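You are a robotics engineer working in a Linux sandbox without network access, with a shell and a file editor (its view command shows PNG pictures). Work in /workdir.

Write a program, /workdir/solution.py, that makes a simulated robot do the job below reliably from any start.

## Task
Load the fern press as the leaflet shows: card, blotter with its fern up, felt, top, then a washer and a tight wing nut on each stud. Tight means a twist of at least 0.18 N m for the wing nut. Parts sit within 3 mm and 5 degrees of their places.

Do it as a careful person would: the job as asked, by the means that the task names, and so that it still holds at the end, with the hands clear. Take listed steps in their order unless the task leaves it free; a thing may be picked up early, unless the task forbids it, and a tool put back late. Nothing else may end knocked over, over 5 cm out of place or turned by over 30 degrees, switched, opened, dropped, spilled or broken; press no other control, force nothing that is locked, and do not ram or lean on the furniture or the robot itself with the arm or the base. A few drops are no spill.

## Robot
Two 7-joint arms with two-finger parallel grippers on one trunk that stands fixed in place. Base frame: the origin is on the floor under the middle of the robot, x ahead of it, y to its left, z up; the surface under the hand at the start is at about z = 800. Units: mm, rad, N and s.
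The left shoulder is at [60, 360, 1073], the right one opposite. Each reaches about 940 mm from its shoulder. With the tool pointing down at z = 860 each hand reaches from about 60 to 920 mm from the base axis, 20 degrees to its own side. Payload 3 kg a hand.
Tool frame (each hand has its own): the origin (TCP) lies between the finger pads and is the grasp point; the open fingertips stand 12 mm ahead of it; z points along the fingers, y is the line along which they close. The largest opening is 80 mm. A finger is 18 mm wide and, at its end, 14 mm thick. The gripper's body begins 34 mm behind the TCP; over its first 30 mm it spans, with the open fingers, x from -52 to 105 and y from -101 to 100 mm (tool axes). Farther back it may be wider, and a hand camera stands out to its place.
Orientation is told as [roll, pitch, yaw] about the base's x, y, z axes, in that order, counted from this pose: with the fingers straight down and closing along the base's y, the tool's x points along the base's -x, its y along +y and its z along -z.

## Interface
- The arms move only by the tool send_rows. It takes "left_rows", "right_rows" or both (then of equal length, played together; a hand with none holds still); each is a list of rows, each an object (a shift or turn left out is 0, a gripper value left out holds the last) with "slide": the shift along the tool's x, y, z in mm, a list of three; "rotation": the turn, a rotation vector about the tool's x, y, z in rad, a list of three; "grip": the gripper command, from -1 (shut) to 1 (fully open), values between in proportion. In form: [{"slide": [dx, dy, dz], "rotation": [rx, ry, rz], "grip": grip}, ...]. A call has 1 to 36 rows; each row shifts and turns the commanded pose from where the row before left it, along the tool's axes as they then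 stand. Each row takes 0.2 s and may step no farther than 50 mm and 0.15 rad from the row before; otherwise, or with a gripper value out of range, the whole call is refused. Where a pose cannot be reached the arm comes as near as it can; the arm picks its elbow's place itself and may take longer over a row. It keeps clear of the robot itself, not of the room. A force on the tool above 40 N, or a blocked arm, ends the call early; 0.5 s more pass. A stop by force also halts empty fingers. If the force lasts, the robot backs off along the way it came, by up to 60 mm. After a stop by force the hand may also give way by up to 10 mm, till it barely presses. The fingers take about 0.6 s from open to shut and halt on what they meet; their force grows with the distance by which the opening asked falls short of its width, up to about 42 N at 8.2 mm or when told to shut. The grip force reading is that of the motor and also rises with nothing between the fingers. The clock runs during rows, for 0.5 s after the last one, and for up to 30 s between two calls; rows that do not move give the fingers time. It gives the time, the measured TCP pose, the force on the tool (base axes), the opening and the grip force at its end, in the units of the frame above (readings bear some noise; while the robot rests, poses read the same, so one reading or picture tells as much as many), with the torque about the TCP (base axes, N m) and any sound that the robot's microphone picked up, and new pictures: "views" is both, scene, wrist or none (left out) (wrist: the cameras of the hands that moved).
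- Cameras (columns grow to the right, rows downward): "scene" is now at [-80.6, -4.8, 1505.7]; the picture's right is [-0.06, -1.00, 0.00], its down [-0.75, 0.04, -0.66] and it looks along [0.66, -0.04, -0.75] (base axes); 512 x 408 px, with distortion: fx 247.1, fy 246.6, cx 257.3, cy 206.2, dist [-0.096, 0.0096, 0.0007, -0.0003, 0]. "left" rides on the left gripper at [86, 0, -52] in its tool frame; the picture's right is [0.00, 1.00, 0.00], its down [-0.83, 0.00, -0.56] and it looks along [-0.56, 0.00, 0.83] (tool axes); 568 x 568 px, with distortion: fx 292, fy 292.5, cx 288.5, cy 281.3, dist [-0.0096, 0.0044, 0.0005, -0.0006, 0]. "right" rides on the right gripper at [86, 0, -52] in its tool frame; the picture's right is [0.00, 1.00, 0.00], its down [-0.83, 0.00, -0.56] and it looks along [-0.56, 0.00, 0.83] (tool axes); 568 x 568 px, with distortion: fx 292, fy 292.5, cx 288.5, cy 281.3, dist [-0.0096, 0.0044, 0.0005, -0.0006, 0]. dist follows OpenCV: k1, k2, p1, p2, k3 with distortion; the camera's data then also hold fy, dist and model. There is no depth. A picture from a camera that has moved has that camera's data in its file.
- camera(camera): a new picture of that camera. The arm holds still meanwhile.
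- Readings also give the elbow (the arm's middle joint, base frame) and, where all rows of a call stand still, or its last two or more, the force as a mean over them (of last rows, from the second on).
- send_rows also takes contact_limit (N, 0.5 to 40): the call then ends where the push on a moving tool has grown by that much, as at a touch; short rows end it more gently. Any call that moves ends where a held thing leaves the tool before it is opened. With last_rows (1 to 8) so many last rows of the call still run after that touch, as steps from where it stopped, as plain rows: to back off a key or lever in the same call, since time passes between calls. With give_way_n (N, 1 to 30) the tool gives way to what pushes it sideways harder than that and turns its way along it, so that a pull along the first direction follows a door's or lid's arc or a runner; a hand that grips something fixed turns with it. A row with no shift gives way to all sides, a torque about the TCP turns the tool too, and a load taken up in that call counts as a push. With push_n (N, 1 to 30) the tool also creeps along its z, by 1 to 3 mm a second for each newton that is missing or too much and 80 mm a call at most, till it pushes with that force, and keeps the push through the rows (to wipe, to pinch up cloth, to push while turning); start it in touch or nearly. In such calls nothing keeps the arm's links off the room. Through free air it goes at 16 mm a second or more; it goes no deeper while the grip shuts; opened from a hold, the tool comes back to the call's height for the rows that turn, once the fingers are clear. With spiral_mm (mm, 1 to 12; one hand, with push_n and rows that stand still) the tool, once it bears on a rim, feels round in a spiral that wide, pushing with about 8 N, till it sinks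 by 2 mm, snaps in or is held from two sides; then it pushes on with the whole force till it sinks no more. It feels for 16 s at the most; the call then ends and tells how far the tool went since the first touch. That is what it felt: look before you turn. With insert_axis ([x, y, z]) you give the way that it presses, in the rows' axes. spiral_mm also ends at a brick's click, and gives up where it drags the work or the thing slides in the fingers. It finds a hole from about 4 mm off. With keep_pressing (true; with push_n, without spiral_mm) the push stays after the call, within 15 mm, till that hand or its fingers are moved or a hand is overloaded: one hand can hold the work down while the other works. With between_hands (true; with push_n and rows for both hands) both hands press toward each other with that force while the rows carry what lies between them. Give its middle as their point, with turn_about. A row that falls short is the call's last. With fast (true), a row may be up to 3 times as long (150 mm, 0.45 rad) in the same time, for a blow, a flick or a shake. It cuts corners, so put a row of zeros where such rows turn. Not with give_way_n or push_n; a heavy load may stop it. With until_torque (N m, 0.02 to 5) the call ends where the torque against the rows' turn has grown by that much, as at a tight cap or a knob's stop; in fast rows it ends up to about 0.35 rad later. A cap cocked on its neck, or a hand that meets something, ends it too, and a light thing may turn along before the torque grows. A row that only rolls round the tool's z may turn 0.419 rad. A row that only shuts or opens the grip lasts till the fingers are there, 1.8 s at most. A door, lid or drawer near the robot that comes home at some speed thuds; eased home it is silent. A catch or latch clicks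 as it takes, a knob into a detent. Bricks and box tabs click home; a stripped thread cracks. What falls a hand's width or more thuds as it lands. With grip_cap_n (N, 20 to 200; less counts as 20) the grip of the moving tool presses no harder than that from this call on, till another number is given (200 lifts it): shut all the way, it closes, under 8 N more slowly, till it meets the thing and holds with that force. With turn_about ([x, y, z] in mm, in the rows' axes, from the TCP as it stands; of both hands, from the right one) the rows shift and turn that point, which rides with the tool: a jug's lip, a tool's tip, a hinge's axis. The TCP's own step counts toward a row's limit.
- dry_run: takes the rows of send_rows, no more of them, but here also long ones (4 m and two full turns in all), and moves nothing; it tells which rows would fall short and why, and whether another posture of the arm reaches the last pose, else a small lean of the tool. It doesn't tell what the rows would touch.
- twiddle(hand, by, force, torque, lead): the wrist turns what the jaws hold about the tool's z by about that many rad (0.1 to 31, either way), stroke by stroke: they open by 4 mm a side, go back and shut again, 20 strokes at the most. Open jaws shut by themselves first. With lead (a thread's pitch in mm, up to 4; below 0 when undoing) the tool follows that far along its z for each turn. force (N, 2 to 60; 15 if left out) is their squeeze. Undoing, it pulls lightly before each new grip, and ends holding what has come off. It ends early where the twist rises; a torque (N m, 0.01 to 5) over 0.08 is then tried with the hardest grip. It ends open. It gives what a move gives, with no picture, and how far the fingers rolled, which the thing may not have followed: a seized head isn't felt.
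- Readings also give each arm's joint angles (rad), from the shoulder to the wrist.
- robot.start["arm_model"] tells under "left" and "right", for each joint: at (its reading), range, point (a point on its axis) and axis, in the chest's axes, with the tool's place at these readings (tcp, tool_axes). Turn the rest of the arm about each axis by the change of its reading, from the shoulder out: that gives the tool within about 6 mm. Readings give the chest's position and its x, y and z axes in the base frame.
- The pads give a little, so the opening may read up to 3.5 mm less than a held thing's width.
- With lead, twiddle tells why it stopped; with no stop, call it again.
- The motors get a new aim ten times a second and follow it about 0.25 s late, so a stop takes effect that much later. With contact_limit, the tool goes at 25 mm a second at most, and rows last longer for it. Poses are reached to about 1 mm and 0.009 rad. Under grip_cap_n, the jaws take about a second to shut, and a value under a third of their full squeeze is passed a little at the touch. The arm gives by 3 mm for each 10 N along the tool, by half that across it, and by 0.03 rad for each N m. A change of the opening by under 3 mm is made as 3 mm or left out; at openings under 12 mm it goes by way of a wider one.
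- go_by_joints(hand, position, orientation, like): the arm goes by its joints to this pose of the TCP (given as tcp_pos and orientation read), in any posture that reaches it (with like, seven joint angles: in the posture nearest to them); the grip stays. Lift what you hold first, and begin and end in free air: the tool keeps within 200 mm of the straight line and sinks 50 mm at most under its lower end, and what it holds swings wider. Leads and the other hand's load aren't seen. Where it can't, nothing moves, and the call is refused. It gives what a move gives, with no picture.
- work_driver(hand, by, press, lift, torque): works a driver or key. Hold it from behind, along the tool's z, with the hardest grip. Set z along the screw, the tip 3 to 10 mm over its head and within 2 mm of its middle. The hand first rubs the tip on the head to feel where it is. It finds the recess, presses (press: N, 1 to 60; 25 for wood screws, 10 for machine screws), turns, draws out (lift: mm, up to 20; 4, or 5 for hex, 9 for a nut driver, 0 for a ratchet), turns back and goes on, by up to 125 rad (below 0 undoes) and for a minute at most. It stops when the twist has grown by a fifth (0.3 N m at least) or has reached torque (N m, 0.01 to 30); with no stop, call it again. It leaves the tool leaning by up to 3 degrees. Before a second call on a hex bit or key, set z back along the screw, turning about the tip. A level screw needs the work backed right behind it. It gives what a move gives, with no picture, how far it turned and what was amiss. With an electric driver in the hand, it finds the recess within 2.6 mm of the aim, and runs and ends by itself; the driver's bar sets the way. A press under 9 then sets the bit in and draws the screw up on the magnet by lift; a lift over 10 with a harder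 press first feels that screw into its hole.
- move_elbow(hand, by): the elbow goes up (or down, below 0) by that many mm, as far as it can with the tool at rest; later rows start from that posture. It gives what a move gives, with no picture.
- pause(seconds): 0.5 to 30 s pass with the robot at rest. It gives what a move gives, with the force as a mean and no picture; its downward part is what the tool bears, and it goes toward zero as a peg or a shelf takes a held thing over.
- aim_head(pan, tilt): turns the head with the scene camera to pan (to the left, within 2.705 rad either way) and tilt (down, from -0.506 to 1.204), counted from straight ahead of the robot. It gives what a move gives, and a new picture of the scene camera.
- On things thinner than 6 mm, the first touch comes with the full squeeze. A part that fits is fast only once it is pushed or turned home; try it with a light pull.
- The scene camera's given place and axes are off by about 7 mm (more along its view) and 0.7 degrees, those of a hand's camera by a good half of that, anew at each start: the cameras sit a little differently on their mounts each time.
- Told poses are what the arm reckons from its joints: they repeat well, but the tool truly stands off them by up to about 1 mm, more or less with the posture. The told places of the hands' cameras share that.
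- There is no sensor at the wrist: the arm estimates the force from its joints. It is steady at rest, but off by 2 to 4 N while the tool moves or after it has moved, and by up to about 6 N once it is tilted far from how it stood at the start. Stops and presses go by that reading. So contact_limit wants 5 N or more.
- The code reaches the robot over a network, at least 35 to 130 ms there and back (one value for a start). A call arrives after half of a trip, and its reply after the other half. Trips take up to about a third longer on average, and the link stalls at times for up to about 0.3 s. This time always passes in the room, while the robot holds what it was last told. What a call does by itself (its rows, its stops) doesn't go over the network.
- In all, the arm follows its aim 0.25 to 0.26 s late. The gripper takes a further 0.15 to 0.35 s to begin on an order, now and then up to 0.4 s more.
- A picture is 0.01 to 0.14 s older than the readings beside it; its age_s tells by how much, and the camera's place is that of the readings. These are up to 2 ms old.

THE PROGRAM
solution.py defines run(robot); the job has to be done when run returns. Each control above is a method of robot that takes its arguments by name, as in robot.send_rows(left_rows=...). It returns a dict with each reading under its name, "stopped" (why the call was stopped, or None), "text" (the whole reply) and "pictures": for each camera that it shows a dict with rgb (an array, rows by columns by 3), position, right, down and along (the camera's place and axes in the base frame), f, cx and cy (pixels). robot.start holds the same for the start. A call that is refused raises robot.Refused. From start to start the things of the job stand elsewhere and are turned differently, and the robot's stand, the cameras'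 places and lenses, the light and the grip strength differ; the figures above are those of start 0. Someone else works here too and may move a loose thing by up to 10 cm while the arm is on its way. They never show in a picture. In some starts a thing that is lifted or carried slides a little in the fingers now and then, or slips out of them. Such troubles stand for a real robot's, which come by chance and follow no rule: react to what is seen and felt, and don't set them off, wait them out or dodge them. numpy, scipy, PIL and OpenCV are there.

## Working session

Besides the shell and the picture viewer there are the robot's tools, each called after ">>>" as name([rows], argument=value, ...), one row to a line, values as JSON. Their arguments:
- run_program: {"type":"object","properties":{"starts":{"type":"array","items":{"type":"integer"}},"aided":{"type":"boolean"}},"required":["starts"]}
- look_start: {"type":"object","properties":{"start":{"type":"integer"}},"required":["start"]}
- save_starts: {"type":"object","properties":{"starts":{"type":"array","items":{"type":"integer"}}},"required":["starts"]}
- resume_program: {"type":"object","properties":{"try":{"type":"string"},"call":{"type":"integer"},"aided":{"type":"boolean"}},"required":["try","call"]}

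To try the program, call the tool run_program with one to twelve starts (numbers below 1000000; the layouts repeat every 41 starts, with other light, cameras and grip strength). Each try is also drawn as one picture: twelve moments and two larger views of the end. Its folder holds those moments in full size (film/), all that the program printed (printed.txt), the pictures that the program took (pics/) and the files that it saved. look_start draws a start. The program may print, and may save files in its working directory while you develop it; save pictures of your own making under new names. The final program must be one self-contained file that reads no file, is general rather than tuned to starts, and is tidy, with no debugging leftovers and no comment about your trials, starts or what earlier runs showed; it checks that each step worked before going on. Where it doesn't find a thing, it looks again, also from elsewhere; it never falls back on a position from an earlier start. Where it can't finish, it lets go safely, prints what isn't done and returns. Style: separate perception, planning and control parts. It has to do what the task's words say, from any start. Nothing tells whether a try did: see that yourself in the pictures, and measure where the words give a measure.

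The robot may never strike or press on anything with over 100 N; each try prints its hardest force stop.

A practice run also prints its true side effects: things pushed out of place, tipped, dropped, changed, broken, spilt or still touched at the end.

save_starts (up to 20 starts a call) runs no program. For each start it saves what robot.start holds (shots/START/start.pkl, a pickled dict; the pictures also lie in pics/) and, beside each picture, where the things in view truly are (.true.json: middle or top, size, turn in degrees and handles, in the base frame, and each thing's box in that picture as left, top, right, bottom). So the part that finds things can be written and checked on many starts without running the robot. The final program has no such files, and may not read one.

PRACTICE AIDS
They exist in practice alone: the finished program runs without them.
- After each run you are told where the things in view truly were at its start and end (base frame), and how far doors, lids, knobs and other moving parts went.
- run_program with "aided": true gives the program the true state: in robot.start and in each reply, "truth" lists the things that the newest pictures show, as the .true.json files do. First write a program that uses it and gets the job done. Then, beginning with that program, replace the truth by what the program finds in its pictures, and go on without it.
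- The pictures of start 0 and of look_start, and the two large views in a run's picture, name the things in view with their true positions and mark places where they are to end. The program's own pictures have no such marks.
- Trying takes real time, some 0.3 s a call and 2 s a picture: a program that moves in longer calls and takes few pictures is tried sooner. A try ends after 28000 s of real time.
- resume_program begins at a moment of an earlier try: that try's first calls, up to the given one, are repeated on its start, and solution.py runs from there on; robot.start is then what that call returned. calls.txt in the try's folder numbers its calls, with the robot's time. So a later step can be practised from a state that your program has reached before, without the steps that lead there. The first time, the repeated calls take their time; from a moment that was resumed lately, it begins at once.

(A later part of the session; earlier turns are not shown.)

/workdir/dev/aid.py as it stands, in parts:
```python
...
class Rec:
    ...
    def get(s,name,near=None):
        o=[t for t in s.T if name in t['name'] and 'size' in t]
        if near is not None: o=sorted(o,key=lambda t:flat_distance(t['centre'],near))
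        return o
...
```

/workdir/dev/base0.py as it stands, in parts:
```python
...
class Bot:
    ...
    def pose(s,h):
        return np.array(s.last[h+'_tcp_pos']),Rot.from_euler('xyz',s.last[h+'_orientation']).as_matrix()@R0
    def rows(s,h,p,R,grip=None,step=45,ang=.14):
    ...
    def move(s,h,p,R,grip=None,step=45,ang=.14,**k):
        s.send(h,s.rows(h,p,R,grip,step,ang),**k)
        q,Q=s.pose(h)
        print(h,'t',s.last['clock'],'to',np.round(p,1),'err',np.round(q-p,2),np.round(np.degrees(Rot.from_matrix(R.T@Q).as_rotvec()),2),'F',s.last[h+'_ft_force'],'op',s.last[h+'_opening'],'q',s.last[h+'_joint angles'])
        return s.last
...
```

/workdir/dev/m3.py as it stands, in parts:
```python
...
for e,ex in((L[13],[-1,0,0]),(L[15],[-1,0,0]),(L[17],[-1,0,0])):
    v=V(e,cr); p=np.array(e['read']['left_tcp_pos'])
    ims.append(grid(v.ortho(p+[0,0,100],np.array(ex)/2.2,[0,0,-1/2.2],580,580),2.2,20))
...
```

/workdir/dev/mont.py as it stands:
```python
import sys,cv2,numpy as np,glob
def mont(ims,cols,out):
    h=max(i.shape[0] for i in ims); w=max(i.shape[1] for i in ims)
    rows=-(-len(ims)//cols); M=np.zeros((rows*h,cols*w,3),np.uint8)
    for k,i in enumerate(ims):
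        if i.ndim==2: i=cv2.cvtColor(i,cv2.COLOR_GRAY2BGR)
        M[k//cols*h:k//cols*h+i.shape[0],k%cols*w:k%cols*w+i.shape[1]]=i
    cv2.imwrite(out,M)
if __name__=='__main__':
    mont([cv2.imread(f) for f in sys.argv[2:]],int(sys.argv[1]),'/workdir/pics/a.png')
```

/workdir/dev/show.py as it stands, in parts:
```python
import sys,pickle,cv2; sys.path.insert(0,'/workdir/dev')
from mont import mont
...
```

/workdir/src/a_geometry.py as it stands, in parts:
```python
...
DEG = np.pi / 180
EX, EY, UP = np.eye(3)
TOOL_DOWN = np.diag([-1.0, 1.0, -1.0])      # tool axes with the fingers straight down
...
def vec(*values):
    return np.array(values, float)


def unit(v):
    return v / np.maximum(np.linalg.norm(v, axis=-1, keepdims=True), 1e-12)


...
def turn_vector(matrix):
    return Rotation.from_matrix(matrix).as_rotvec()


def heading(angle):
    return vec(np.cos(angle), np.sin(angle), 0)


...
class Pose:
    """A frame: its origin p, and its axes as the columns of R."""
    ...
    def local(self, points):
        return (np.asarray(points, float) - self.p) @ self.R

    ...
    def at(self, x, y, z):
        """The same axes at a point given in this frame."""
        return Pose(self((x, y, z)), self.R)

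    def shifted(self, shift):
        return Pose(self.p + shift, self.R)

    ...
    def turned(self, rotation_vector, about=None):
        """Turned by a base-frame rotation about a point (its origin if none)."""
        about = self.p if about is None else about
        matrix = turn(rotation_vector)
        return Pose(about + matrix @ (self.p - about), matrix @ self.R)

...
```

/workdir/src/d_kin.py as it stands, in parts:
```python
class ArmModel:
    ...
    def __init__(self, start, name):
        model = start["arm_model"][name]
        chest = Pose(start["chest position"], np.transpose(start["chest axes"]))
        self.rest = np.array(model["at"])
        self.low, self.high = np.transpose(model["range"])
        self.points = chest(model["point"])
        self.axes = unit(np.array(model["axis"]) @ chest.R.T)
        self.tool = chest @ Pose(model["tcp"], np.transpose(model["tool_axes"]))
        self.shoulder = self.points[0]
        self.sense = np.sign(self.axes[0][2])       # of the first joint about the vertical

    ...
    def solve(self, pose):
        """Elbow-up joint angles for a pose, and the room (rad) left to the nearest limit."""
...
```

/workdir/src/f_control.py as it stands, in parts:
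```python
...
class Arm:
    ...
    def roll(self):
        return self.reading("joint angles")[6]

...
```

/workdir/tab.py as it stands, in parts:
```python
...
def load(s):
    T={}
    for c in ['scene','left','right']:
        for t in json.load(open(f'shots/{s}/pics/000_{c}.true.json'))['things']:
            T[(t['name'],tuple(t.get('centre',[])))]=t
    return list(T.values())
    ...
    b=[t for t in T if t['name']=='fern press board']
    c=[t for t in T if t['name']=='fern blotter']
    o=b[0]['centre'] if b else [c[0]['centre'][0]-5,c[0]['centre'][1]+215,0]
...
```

View /workdir/pics/a.png

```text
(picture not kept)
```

```bash
cd /workdir && cat > src/b_vision.py <<'EOF'


# =============================================================================
# Perception: fitting edge models to pictures
# =============================================================================

class Shape:
    """Points on the edges of a solid, each with its tangent and its two faces' normals."""

    def __init__(self, *parts):
        self.rows = np.vstack([getattr(part, "rows", part) for part in parts])

    @staticmethod
    def edge(a, b, normal, other, spacing, smooth=False):
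        """A smooth edge shows only where it is the outline."""
        a, b = np.asarray(a, float), np.asarray(b, float)
        count = max(1, round(np.linalg.norm(b - a) / spacing))
        return np.array([np.r_[a + (b - a) * (i + 0.5) / count, unit(b - a), normal, other, smooth]
                         for i in range(count)])

    @staticmethod
    def prism(corners, low, high, spacing, foot=True, smooth=False):
        """An upright prism on a counter-clockwise polygon; without foot, its top rim alone."""
        flat = np.c_[corners, np.zeros(len(corners))]
        sides = unit(np.cross(np.roll(flat, -1, 0) - flat, UP))
        edges = []
        for a, b, side, before in zip(flat, np.roll(flat, -1, 0), sides, np.roll(sides, 1, 0)):
            edges.append(Shape.edge(a + UP * high, b + UP * high, UP, side, spacing))
            if foot:
                edges.append(Shape.edge(a + UP * low, b + UP * low, -UP, side, spacing))
                edges.append(Shape.edge(a + UP * low, a + UP * high, side, before, spacing, smooth))
        return Shape(*edges)

    @staticmethod
    def ring(radius, height, count=16, at=(0, 0), face=UP):
        spokes = [heading(angle) for angle in np.arange(count) * 2 * np.pi / count]
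        return Shape([np.r_[vec(*at, height) + radius * spoke, np.cross(UP, spoke), face, spoke, 0]
                      for spoke in spokes])

    @staticmethod
    def barrel(radius, low, high, spacing, at=(0, 0), count=48):
        half = np.pi / count
        return Shape(*[Shape.edge(vec(*at, low) + radius * heading(angle),
                                  vec(*at, high) + radius * heading(angle),
                                  heading(angle - half), heading(angle + half), spacing, True)
                       for angle in np.arange(count) * 2 * half])

    def seen_from(self, eye, pose):
        """The points that face the eye and their tangents, in the base frame."""
        sight = pose.local(eye) - self.rows[:, :3]
        first = np.sum(sight * self.rows[:, 6:9], 1) > 0
        second = np.sum(sight * self.rows[:, 9:12], 1) > 0
        rows = self.rows[np.where(self.rows[:, 12] > 0, first ^ second, first | second)]
        return pose(rows[:, :3]), rows[:, 3:6] @ pose.R.T


class Body:
    """A pose to be fitted. Slack tells how far each of its shifts and turns may be off."""

    def __init__(self, shape, pose, slack=(0,) * 6):
        self.shape, self.pose, self.slack = shape, pose, np.array(slack, float)
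        self.expected = pose
        self.match = 0.0                # share of its visible edges found in the pictures

    def offset(self):
        return np.r_[self.pose.p - self.expected.p, turn_vector(self.pose.R @ self.expected.R.T)]


class Camera:
    """What is learnt about one camera: how it sits on its mount, and its colour cast."""

    def __init__(self):
        self.mount = Body(None, Pose(), (5, 5, 5, 0.012, 0.012, 0.012))
        self.gains = np.ones(3)


class View:
    """One picture with its geometry. Screens are the boxes known to block the sight."""

    BINS = 12

    def __init__(self, picture, camera, tool=None, opening=0.0, screens=()):
        u, _, v = np.linalg.svd(np.c_[picture["right"], picture["down"], picture["along"]])
        self.told = Pose(picture["position"], u @ v)
        self.camera, self.tool, self.opening, self.screens = camera, tool, opening, list(screens)
        self.focus = vec(picture["f"], picture.get("fy", picture["f"]))
        self.centre = vec(picture["cx"], picture["cy"])
        self.distortion = np.array(picture.get("dist", np.zeros(5)), float)
        rgb = cv2.GaussianBlur(np.asarray(picture["rgb"], np.float32), (0, 0), 0.7)
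        self.rgb = rgb * np.float32(120 / max(rgb.mean(), 1))
        self.clear = np.zeros(rgb.shape[:2], np.uint8)
        self.clear[4:-4, 4:-4] = 1
        if tool is not None:
            self.mask_own_hand()
        self.edge_maps = {}

    def mask_own_hand(self):
        for side in (-1, 1):
            for section in FINGER_SECTIONS:
                points = [(x, side * (self.opening / 2 + y), z) for x in (-10, 10) for y, z in section]
                outline = cv2.convexHull(self.project(self.tool(points)).round().astype(np.int32))
                cv2.fillConvexPoly(self.clear, outline, 0)
        self.clear[int(self.project(self.tool((20, 0, -33)))[1]):] = 0

    @property
    def pose(self):
        return self.told @ self.camera.mount.pose

    def project(self, points):
        x, y, z = np.moveaxis(self.pose.local(points), -1, 0)
        z = np.maximum(z, 0.5 * np.hypot(x, y) + 1e-6)
        x, y = x / z, y / z
        k1, k2, p1, p2, k3 = self.distortion
        square = x * x + y * y
        scale = 1 + square * (k1 + square * (k2 + square * k3)) + 2 * (p1 * y + p2 * x)
        return np.stack([x * scale + p2 * square, y * scale + p1 * square], -1) * self.focus + self.centre

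    def rays(self, pixels):
        plain = (np.reshape(pixels, (-1, 1, 2)) - self.centre) / self.focus
        plain = cv2.undistortPoints(plain, np.eye(3), self.distortion).reshape(-1, 2)
        return unit(np.c_[plain, np.ones(len(plain))] @ self.pose.R.T)

    def on_level(self, pixels, z):
        rays = self.rays(pixels)
        return self.pose.p + rays * ((z - self.pose.p[2]) / np.minimum(rays[:, 2:], -1e-3))

    def scale_at(self, point):
        """Pixels for each mm at that point."""
        return self.focus[0] / np.linalg.norm(point - self.pose.p)

    def index(self, pixels):
        rows, columns = self.clear.shape
        return (np.clip(pixels[..., 1] + 0.5, 0, rows - 1).astype(int),
                np.clip(pixels[..., 0] + 0.5, 0, columns - 1).astype(int))

    def shows(self, points):
        shown = self.clear[self.index(self.project(points))] > 0
        for box in self.screens:
            shown &= ~box.blocks(self.pose.p, points)
        return shown

    def sample(self, pixels, image=None):
        pixels = np.asarray(pixels, np.float32)
        return cv2.remap(self.rgb if image is None else image, pixels[..., 0], pixels[..., 1],
                         cv2.INTER_CUBIC, borderMode=cv2.BORDER_REPLICATE)

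    def tints(self, points=None):
        """Redness and yellowness (logs of R/G and G/B) of the picture, or of the points in view."""
        rgb = self.rgb if points is None else self.rgb[self.index(self.project(points[self.shows(points)]))]
        return -np.diff(np.log(rgb * self.camera.gains + 6), axis=-1)

    def edge_map(self, spread):
        """For each direction and pixel, how clearly an edge runs there, within spread pixels."""
        if spread not in self.edge_maps:
            dx, dy = (cv2.Scharr(self.rgb, -1, *order) / 32 for order in ((1, 0), (0, 1)))
            xx, xy, yy = (dx * dx).sum(2), (dx * dy).sum(2), (dy * dy).sum(2)
            strength, direction = np.sqrt(np.hypot(yy - xx, 2 * xy)), np.arctan2(-2 * xy, yy - xx)
            disc = cv2.getStructuringElement(cv2.MORPH_ELLIPSE, (2 * spread + 1,) * 2)
            maps = []
            for angle in np.arange(self.BINS, dtype=np.float32) * 2 * np.pi / self.BINS:
                along = strength / (strength + 6) * np.maximum(np.cos(direction - angle), 0) ** 3
                maps.append(cv2.GaussianBlur(cv2.dilate(along, disc), (0, 0), 0.4 + 0.4 * spread))
            self.edge_maps[spread] = np.where(self.clear, maps, np.float32(0.25))
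        return self.edge_maps[spread]

    def edges_near(self, points, tangents, reach):
        """Across each model edge: the normal, the distance to a picture edge, and its clearness."""
        pixels = self.project(points)
        along = unit(self.project(points + 0.05 * tangents) - pixels)
        normals = along[:, ::-1] * (-1, 1)
        steps = np.arange(-np.ceil(4 * reach) - 3, np.ceil(4 * reach) + 4) / 2
        line = pixels[:, None] + normals[:, None] * steps[:, None]
        colours = sum(self.sample(line + along[:, None] * aside) for aside in (-1, 0, 1)) / 3
        slope = np.linalg.norm(colours[:, 2:] - colours[:, :-2], axis=2)
        before, middle, after, steps = slope[:, :-2], slope[:, 1:-1], slope[:, 2:], steps[2:-2]
        clearness = middle / (middle + 10) * ((middle > before) & (middle >= after) & (middle > 3))
        best = np.arange(len(points)), np.argmax(clearness * np.exp(-0.5 * (steps / reach) ** 2), 1)
        bend = np.minimum(before[best] - 2 * middle[best] + after[best], -1e-6)
        fine = np.clip((before[best] - after[best]) / bend, -1, 1) / 4
        return normals, steps[best[1]] + fine, clearness[best]


def adjust(pairs, reaches=(3, 2, 1.5, 1, 1), mounts=()):
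    """Moves the bodies of (view, body) pairs, and camera mounts, till model and pictures agree."""
    free = list(dict.fromkeys([body for _, body in pairs] + list(mounts)))
    place = {body: slice(6 * i, 6 * i + 6) for i, body in enumerate(free)}
    slack = np.concatenate([body.slack for body in free])
    for reach in reaches:
        matrix = np.eye(len(slack))
        pull = -np.concatenate([body.offset() for body in free]) / np.maximum(slack, 1e-6)
        hits = {body: [] for body in free}
        for view, body in pairs:
            eye = view.pose
            points, tangents = body.shape.seen_from(eye.p, body.pose)
            shown = view.shows(points)
            if shown.sum() < 4:
                continue
            points = points[shown]
            normals, misses, clearness = view.edges_near(points, tangents[shown], reach)
            moved = view.project(points[:, None] + 0.01 * np.eye(3)) - view.project(points)[:, None]
            rates = np.sum(moved * normals[:, None], 2) / 0.01
            jacobian = np.zeros((len(points), len(slack)))
            jacobian[:, place[body]] = np.c_[rates, np.cross(points - body.pose.p, rates)]
            if view.camera.mount in place:
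                turns = np.cross(points - eye.p, rates)
                jacobian[:, place[view.camera.mount]] = -np.c_[rates @ eye.R, turns @ eye.R]
            jacobian *= slack
            weights = clearness / ((0.45 * reach) ** 2 + misses ** 2 * (1 + (misses / reach) ** 2))
            matrix += jacobian.T @ (jacobian * weights[:, None])
            pull += jacobian.T @ (weights * misses)
            hits[body].extend((np.abs(misses) < 1.0) & (clearness > 0.3))
        step = slack * np.linalg.solve(matrix, pull)
        for body in free:
            body.pose = body.pose.turned(step[place[body]][3:]).shifted(step[place[body]][:3])
            body.match = np.sum(hits[body]) / max(len(hits[body]), 12)


def scan(view, shape, pose, radius, turns=(0.0,), count=3):
    """The poses that suit the picture best among level shifts and turns of this one."""
    spread = 1 if radius * view.scale_at(pose.p) < 60 or len(turns) == 1 else 2
    step = 1.6 * spread / view.scale_at(pose.p)
    ticks = np.arange(-np.ceil(radius / step), np.ceil(radius / step) + 1) * step
    shifts = np.array([(x, y, 0) for x in ticks for y in ticks if np.hypot(x, y) < radius + step])
    scores = []
    for angle in turns:
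        points, tangents = shape.seen_from(view.pose.p, pose.turned(UP * angle))
        every = max(1, len(points) // 50)
        points = points[::every] + shifts[:, None]
        pixels = view.project(points)
        along = view.project(points + tangents[::every]) - pixels
        bins = np.round(np.arctan2(along[..., 1], along[..., 0]) / np.pi * view.BINS).astype(int)
        scores.append(view.edge_map(spread)[(bins % view.BINS, *view.index(pixels))].mean(1))
    angles, scores = np.take(turns, np.argmax(scores, 0)), np.max(scores, 0)
    poses = []
    while len(poses) < count and scores.max() > 0:
        best = np.argmax(scores)
        poses.append(pose.turned(UP * angles[best]).shifted(shifts[best]))
        scores[np.linalg.norm(shifts - shifts[best], axis=1) < 3 * step] = 0
    return poses


def fit(views, shape, poses, slack):
    """Fits the shape from each of the poses; the bodies come best first."""
    bodies = [Body(shape, pose, slack) for pose in poses]
    for body in bodies:
        adjust([(view, body) for view in views])
    return sorted(bodies, key=lambda body: -body.match)
EOF
cat >> src/a_geometry.py <<'EOF'


class Box:
    """A block given by its x, y and z ranges in a frame."""

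    def __init__(self, frame, *ranges):
        low, high = np.sort(ranges, 1).T
        self.pose, self.half = frame.at(*(low + high) / 2), (high - low) / 2

    def distance(self, points):
        """Below zero inside."""
        beyond = np.abs(self.pose.local(points)) - self.half
        return np.linalg.norm(np.maximum(beyond, 0), axis=-1) + np.minimum(beyond.max(-1), 0)

    def blocks(self, eye, points):
        """Whether it stands between the eye and each point."""
        origin = self.pose.local(eye)
        sight = self.pose.local(points) - origin + 1e-9
        first, second = (-self.half - origin) / sight, (self.half - origin) / sight
        enter, leave = np.minimum(first, second).max(-1), np.maximum(first, second).min(-1)
        return np.maximum(enter, 0) < np.minimum(leave, 1)

    def edge_points(self, spacing):
        points = []
        for axis in range(3):
            ticks = [(-h, h) for h in self.half]
            ticks[axis] = np.linspace(-1, 1, int(2 * self.half[axis] / spacing) + 2) * self.half[axis]
            points.append(np.stack(np.meshgrid(*ticks), -1).reshape(-1, 3))
        return self.pose(np.vstack(points))


def rectangle(half_x, half_y, x=0.0, y=0.0):
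    return np.array([(-1, -1), (1, -1), (1, 1), (-1, 1)]) * (half_x, half_y) + (x, y)


def patch(half_x, half_y, z=0.0, count=9):
    """A level grid of points."""
    ticks = np.linspace(-1, 1, count)
    return np.array([(x * half_x, y * half_y, z) for x in ticks for y in ticks])
EOF
cat > dev/off.py <<'EOF'
import sys,pickle,glob,time,os
sys.path.insert(0,'/workdir/dev'); sys.path.insert(0,'/workdir')
from mont import mont
for _f in sorted(glob.glob('/workdir/src/*.py')): exec(compile(open(_f).read(),_f,'exec'))
np.set_printoptions(suppress=True,linewidth=200,precision=2)
def loadlog(r): return pickle.load(open(f'/workdir/runs/{r}/log.pkl','rb'))
def mkview(e,cams):
    h=e['cam']; tool=None; op=0
    if h!='scene': tool=Pose(e['read'][h+'_tcp_pos'],Rotation.from_euler('xyz',e['read'][h+'_orientation']).as_matrix()@TOOL_DOWN); op=e['read'][h+'_opening']
    v=View(e['pic'],cams[h],tool,op); v.e=e; return v
def draw(v,bodies,zoom=2,around=None,size=None):
    im=cv2.resize(v.e['pic']['rgb'][...,::-1],None,fx=zoom,fy=zoom,interpolation=cv2.INTER_CUBIC).copy()
    for b in bodies:
        P,T=b.shape.seen_from(v.pose.p,b.pose); s=v.shows(P)
        if not s.any(): continue
        n,m,c=v.edges_near(P[s],T[s],1)
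        for u,mm,cc in zip(v.project(P[s]),m,c):
            cv2.circle(im,tuple((((u+.5)*zoom-.5)*16).astype(int).tolist()),20,(0,255,0) if abs(mm)<1 and cc>.3 else (0,0,255),-1,cv2.LINE_AA,4)
    if around is not None:
        c=(v.project(np.array(around,float))+.5)*zoom
        im=cv2.getRectSubPix(im,size,tuple(np.round(c)-.5))
    return im
def ortho(v,o,ex,ey,n,m):
    i,j=np.meshgrid(np.arange(n)-n//2,np.arange(m)-m//2)
    uv=v.project(np.asarray(o)+i[...,None]*np.asarray(ex)+j[...,None]*np.asarray(ey)).astype(np.float32)
    return cv2.remap(v.e['pic']['rgb'][...,::-1].copy(),uv[...,0],uv[...,1],cv2.INTER_CUBIC)
def label(im,t): im=im.copy(); cv2.putText(im,str(t),(3,14),0,.5,(0,0,255),1); return im
EOF
cat > dev/t1.py <<'EOF'
from off import *
import off,tab
off.FINGER_SECTIONS=(((-1,10),(3,10),(3,-8),(-1,-8)),((8,-9),(17,-9),(29,-23),(29,-34),(12,-34)))
names='matlow matx maty basetop basehalf topz toplow tophalf hole washz washr washhole studz studr tipr pady padtip padback outy padx'.split()
g0=np.array([-9,150,310,16,75,26,14,75,4,10,10,3.5,58,3,2.4,9.6,9,-7,14.5,8.8])
C=rectangle(60,60)
def shapes(g):
    G=dict(zip(names,g))
    mat=Shape.prism(rectangle(G['matx'],G['maty']),-9,0,13,foot=False)
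    base=Shape(Shape.prism(rectangle(G['basehalf'],G['basehalf']),0,G['basetop'],7,foot=False),*[Shape.barrel(G['studr'],22,55,6,c) for c in C],*[Shape.ring(G['tipr'],G['studz'],8,c) for c in C])
    top=Shape(Shape.prism(rectangle(G['tophalf'],G['tophalf']),G['toplow'],G['topz'],7),*[Shape.ring(G['hole'],G['topz'],12,c) for c in C])
    w=Shape(Shape.ring(G['washr'],G['washz'],20),Shape.ring(G['washhole'],G['washz'],10))
    return mat,base,top,w
def fingers(g,op):
    G=dict(zip(names,g)); E=[]; x=G['padx']
    for s in(-1,1):
        y=s*(op/2+G['pady']); o=s*(op/2+G['outy'])
        E+=[Shape.edge((x,y,-5),(x,y,7),EX,EX,2),Shape.edge((x,o,-5),(x,o,7),EX,EX,2),Shape.edge((x,s*(op/2+3),G['padtip']),(x,s*(op/2+8),G['padtip']),EX,EX,1)]
    return Shape(*E)
if __name__=='__main__':
  for s in (0,4,7,9,14,16,19,25,32,37,39):
    L=loadlog(f'009_start{s}'); cams={h:Camera() for h in('left','right','scene')}; t0=time.time()
    vs=[mkview(e,cams) for e in L if e['tag']=='cal']
    c=[t for t in tab.load(s) if t['name']=='fern blotter'][0]['centre']; B=Pose((c[0]-5,c[1]+215,809.3))
    mat,base,top,w=shapes(g0); S=(8,8,0,0,0,.05)
    bs=[Body(mat,B,S),Body(base,B.at(45,0,0),S),Body(top,B.at(50,215,0),S)]+[Body(w,B.at(-100,y,0),S) for y in(-75,-25,25,75)]
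    for b in bs: b.slack=b.slack*0
    pairs=[(v,b) for v in vs for b in bs]; M=[cams[h].mount for h in('left','right')]
    adjust(pairs,(8,6,5,4,3),M)
    for b in bs: b.slack=np.array(S)
    g=g0.copy()
    for it in range(5):
        adjust(pairs,(1.5,1),M)
        # geometry step
        A=np.eye(len(g))*.3; r=np.zeros(len(g)); SH=[shapes(g+.01*d) for d in np.eye(len(g))]
        for v in vs:
            F=[fingers(g+.01*d,v.opening) for d in np.eye(len(g))]
            for k,b in enumerate(bs+[Body(fingers(g,v.opening),v.tool)]):
                P,T=b.shape.seen_from(v.pose.p,b.pose); ok=v.shows(P)
                if ok.sum()<4: continue
                n,m,c=v.edges_near(P[ok],T[ok],1.5 if k<7 else 3); u=v.project(P[ok]); J=[]
                for j in range(len(g)):
                    Q=(SH[j][min(k,3)] if k<7 else F[j]).seen_from(v.pose.p,b.pose)[0]
                    J.append(((v.project(Q[ok])-u)*n).sum(1)/.01 if len(Q)==len(P) and j!=len(g)-1 else 0*m)
                J=np.array(J).T; wt=c/(.25+m**2); A+=J.T@(J*wt[:,None]); r+=J.T@(wt*m)
        g=g+np.linalg.solve(A,r)
        for k,b in enumerate(bs): b.shape=shapes(g)[min(k,3)]
    print(s,g[1:].round(1)); print('    ',[np.r_[m.offset()[:3],m.offset()[3:]/DEG].round(1) for m in M],B.local(bs[1].pose.p)[:2],B.local(bs[3].pose.p)[:2],np.array([b.match for b in bs[:4]]))
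  print(names[1:])
  mont([draw(v,bs+[Body(fingers(g,v.opening),v.tool)],1.5) for v in (vs[1],vs[7])],2,'pics/a.png')
EOF
cd /workdir && PYTHONPATH=dev python dev/t1.py
```

```text
Traceback (most recent call last):
  File "/workdir/dev/t1.py", line 1, in <module>
    from off import *
  File "/workdir/dev/off.py", line 3, in <module>
    from mont import mont
  File "/workdir/dev/mont.py", line 1, in <module>
    import sys,cv2,numpy as np,glob
ModuleNotFoundError: No module named 'cv2'
```

View /workdir/pics/a.png

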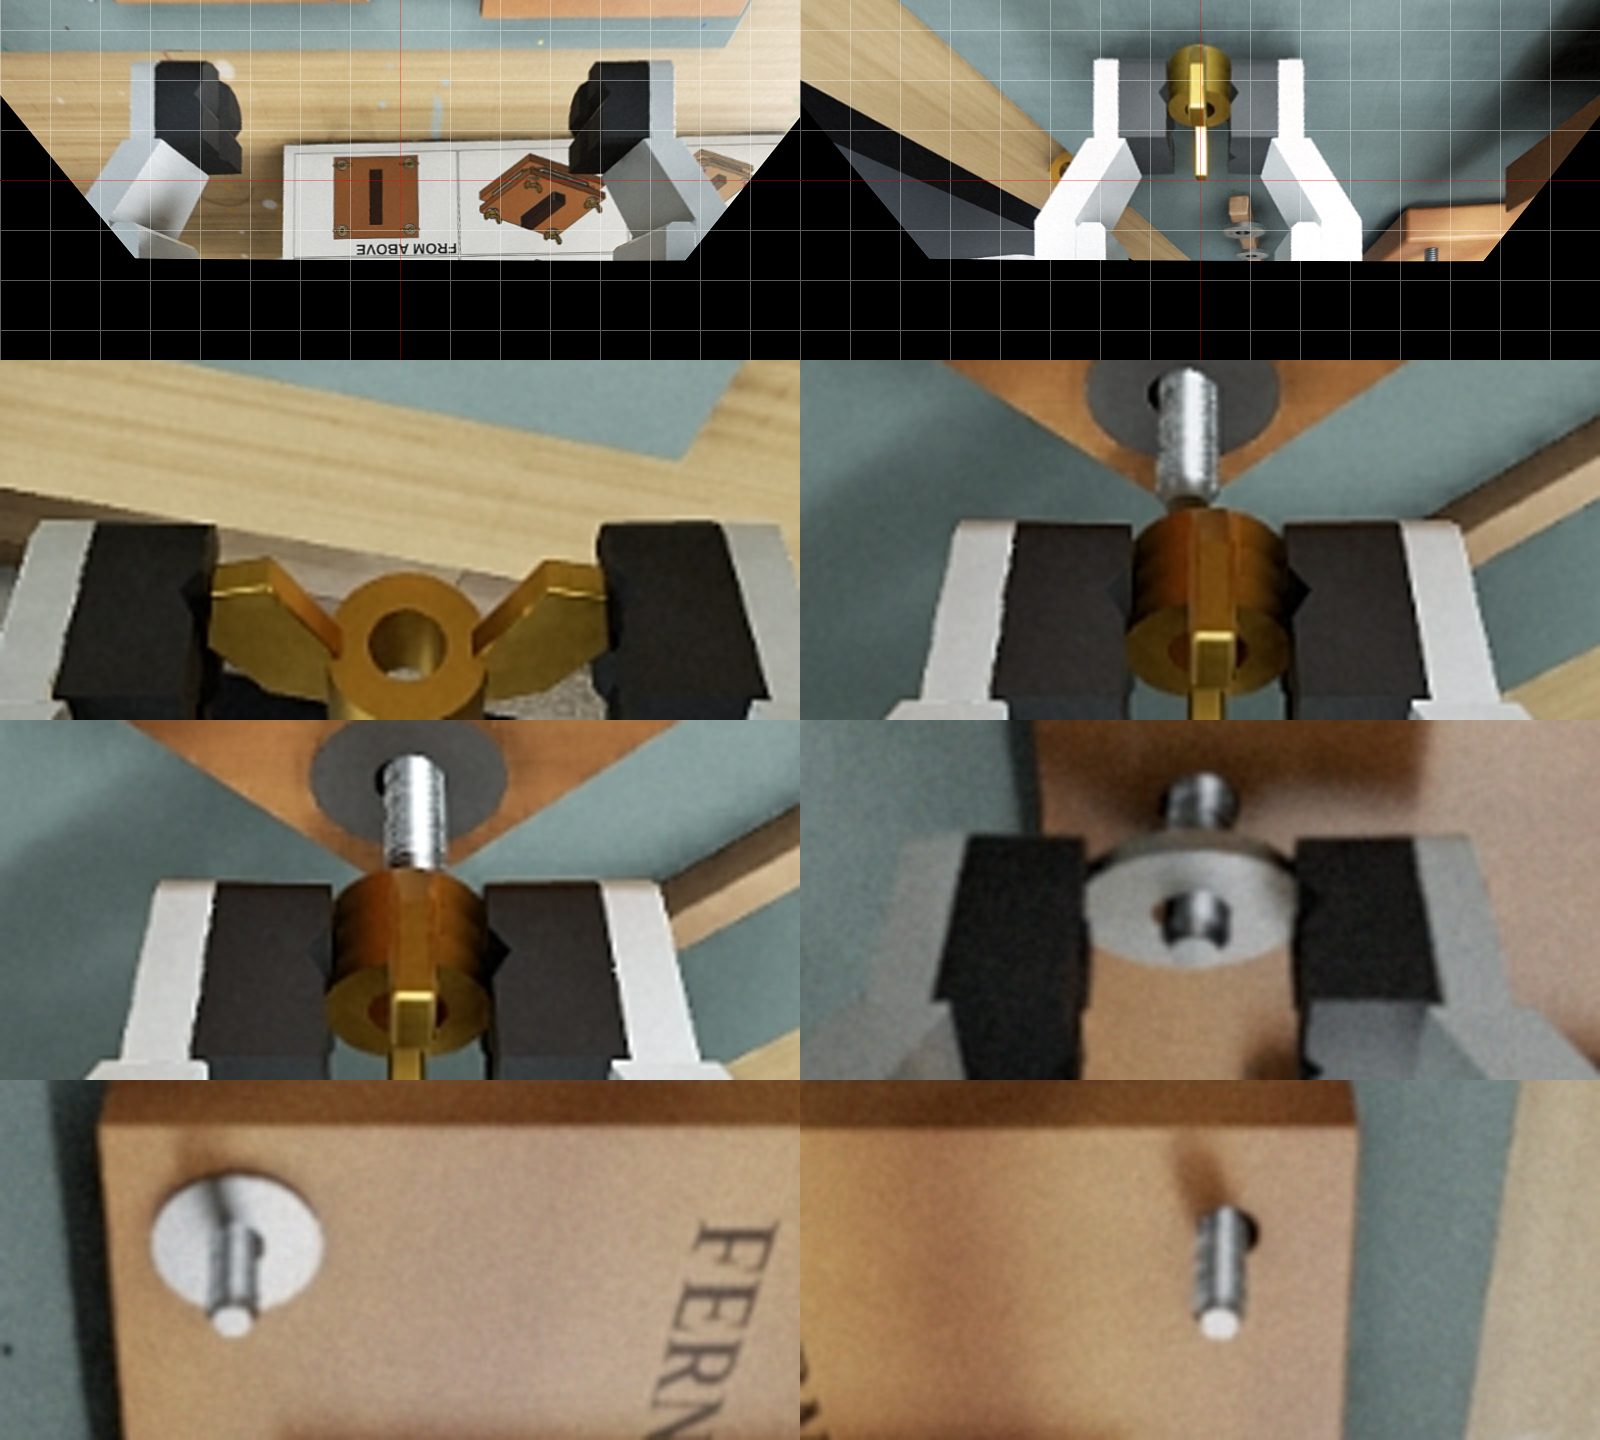

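```bash
cd /workdir && time python dev/t1.py
```

```text
0 [149.7 309.6  16.2  74.8  26.   14.1  75.    3.4  10.   10.    3.4  58.5   3.1   2.    9.7   9.1  -7.   14.7   8.8]
     [array([ 2. , -3.6,  5.1, -0. ,  0.1,  0.2]), array([ 0.3,  0.4,  0.4, -0.1, -0. ,  0.1])] [44.75  0.01] [-100.36  -75.61] [0.69 0.83 0.89 0.85]
4 [149.6 309.2  16.3  74.6  26.1  14.6  74.9   3.4   9.9  10.    3.5  58.5   2.7   2.    9.5   9.5  -7.   14.5   8.8]
     [array([ 1.2,  3.2, -0.7,  0.4, -0.4,  0.1]), array([-1.2, -2.1, -1.3, -0.2, -0.1,  0.1])] [44.97  0.13] [-99.84 -74.57] [0.76 0.92 0.96 0.86]
7 [150.7 310.3  16.2  74.8  26.2  14.4  75.    3.4   9.5  10.1   3.4  58.1   2.7   2.1   9.3   8.4  -7.   14.4   8.8]
     [array([-1.3, -0.9, -4.7, -0.1,  0.7,  0.4]), array([ 4. , -1.7,  7.4, -0. ,  0. , -0.3])] [45.09 -0.01] [-100.09  -75.  ] [0.55 0.65 0.67 0.42]
9 [149.7 309.6  16.2  74.8  26.   14.2  75.1   3.3  10.2  10.1   3.4  58.7   2.8   2.1   9.4   8.9  -7.   14.4   8.8]
     [array([ 3.7,  2.7, -2.5, -0.3, -0.1, -0.2]), array([-1. , -0.4,  1.7, -0.1, -0.4,  0.2])] [45.15  0.39] [-100.17  -73.75] [0.69 0.86 0.9  0.8 ]
14 [149.5 309.9  16.1  74.8  26.   14.2  74.9   3.4  10.1  10.    3.4  58.3   2.7   2.1   9.3   9.3  -7.   14.4   8.8]
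     [array([ 3. ,  4.4, -4.5,  0.4,  0.1, -0.1]), array([-1.2, -2. , -1.2, -1. , -0.3, -0.2])] [45.17  1.11] [-99.93 -74.71] [0.66 0.85 0.86 0.81]
16 [149.7 309.6  16.3  74.7  26.   14.1  75.1   3.3   9.9  10.    3.4  58.4   2.8   2.1   9.9   9.3  -7.   14.9   8.8]
     [array([ 1.9,  1.3, -0.8, -0.2,  0.5, -0.4]), array([-1.9,  1.5, -0.4, -0.2,  0.2,  0. ])] [45.49 -0.01] [-99.21 -75.87] [0.68 0.75 0.81 0.77]
19 [149.4 309.5  16.3  74.5  25.8  14.1  74.9   3.4  10.1  10.    3.5  58.5   2.7   1.9   9.3   8.9  -7.   14.3   8.8]
     [array([ 0.9,  1.7, -6.6, -0.3,  0.1,  0.1]), array([-0.8,  2.2,  1.4, -0.5,  0.2, -0.2])] [44.55 -0.75] [-100.15  -75.77] [0.74 0.92 0.92 0.85]
25 [150.  309.6  16.1  75.   25.6  14.2  74.8   3.6  10.1   9.8   3.4  57.9   2.9   2.2   9.7   9.6  -7.   14.7   8.8]
     [array([-0.8, -1.2, -5.7, -0.1,  0.2,  0.5]), array([ 1.7, -4. ,  2.2, -0.3,  0. , -0.2])] [44.7   0.13] [-100.54  -74.13] [0.41 0.5  0.49 0.25]
32 [150.  309.4  14.9  75.2  26.1  14.4  75.3   3.1   9.7  10.    3.4  57.7   2.6   2.1   9.6   8.9  -7.   14.9   8.8]
     [array([ 3.1, -1.2, -4.1, -0.6, -0.4,  0.5]), array([ 1.3,  5.1,  0.4,  0.4, -0.7,  1. ])] [45.49  0.85] [-99.92 -72.32] [0.43 0.57 0.48 0.33]
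37 [149.7 309.4  16.4  74.6  26.   14.2  75.    3.3  10.   10.    3.4  58.5   2.9   2.    9.    8.1  -7.   14.1   8.8]
     [array([ 2.2, -2.3,  0.8, -0. , -0. , -0.2]), array([-0.9,  1.7, -4. , -0.5, -0.1,  0.3])] [45.4   0.36] [-99.49 -74.23] [0.66 0.84 0.83 0.87]
39 [149.5 309.6  16.1  74.6  26.   14.3  74.9   3.6  10.2  10.    3.5  58.4   2.7   2.    9.5   9.6  -7.   14.4   8.8]
     [array([ 1.6, -4.8,  1.5, -1.4,  0.4, -0.4]), array([ 1.9,  0.8, -2.9,  0.4,  0.1, -0.3])] [44.86  1.06] [-99.85 -74.42] [0.55 0.71 0.54 0.68]
['matx', 'maty', 'basetop', 'basehalf', 'topz', 'toplow', 'tophalf', 'hole', 'washz', 'washr', 'washhole', 'studz', 'studr', 'tipr', 'pady', 'padtip', 'padback', 'outy', 'padx']
real	1m4.079s
user	1m2.950s
sys	0m0.466s
```

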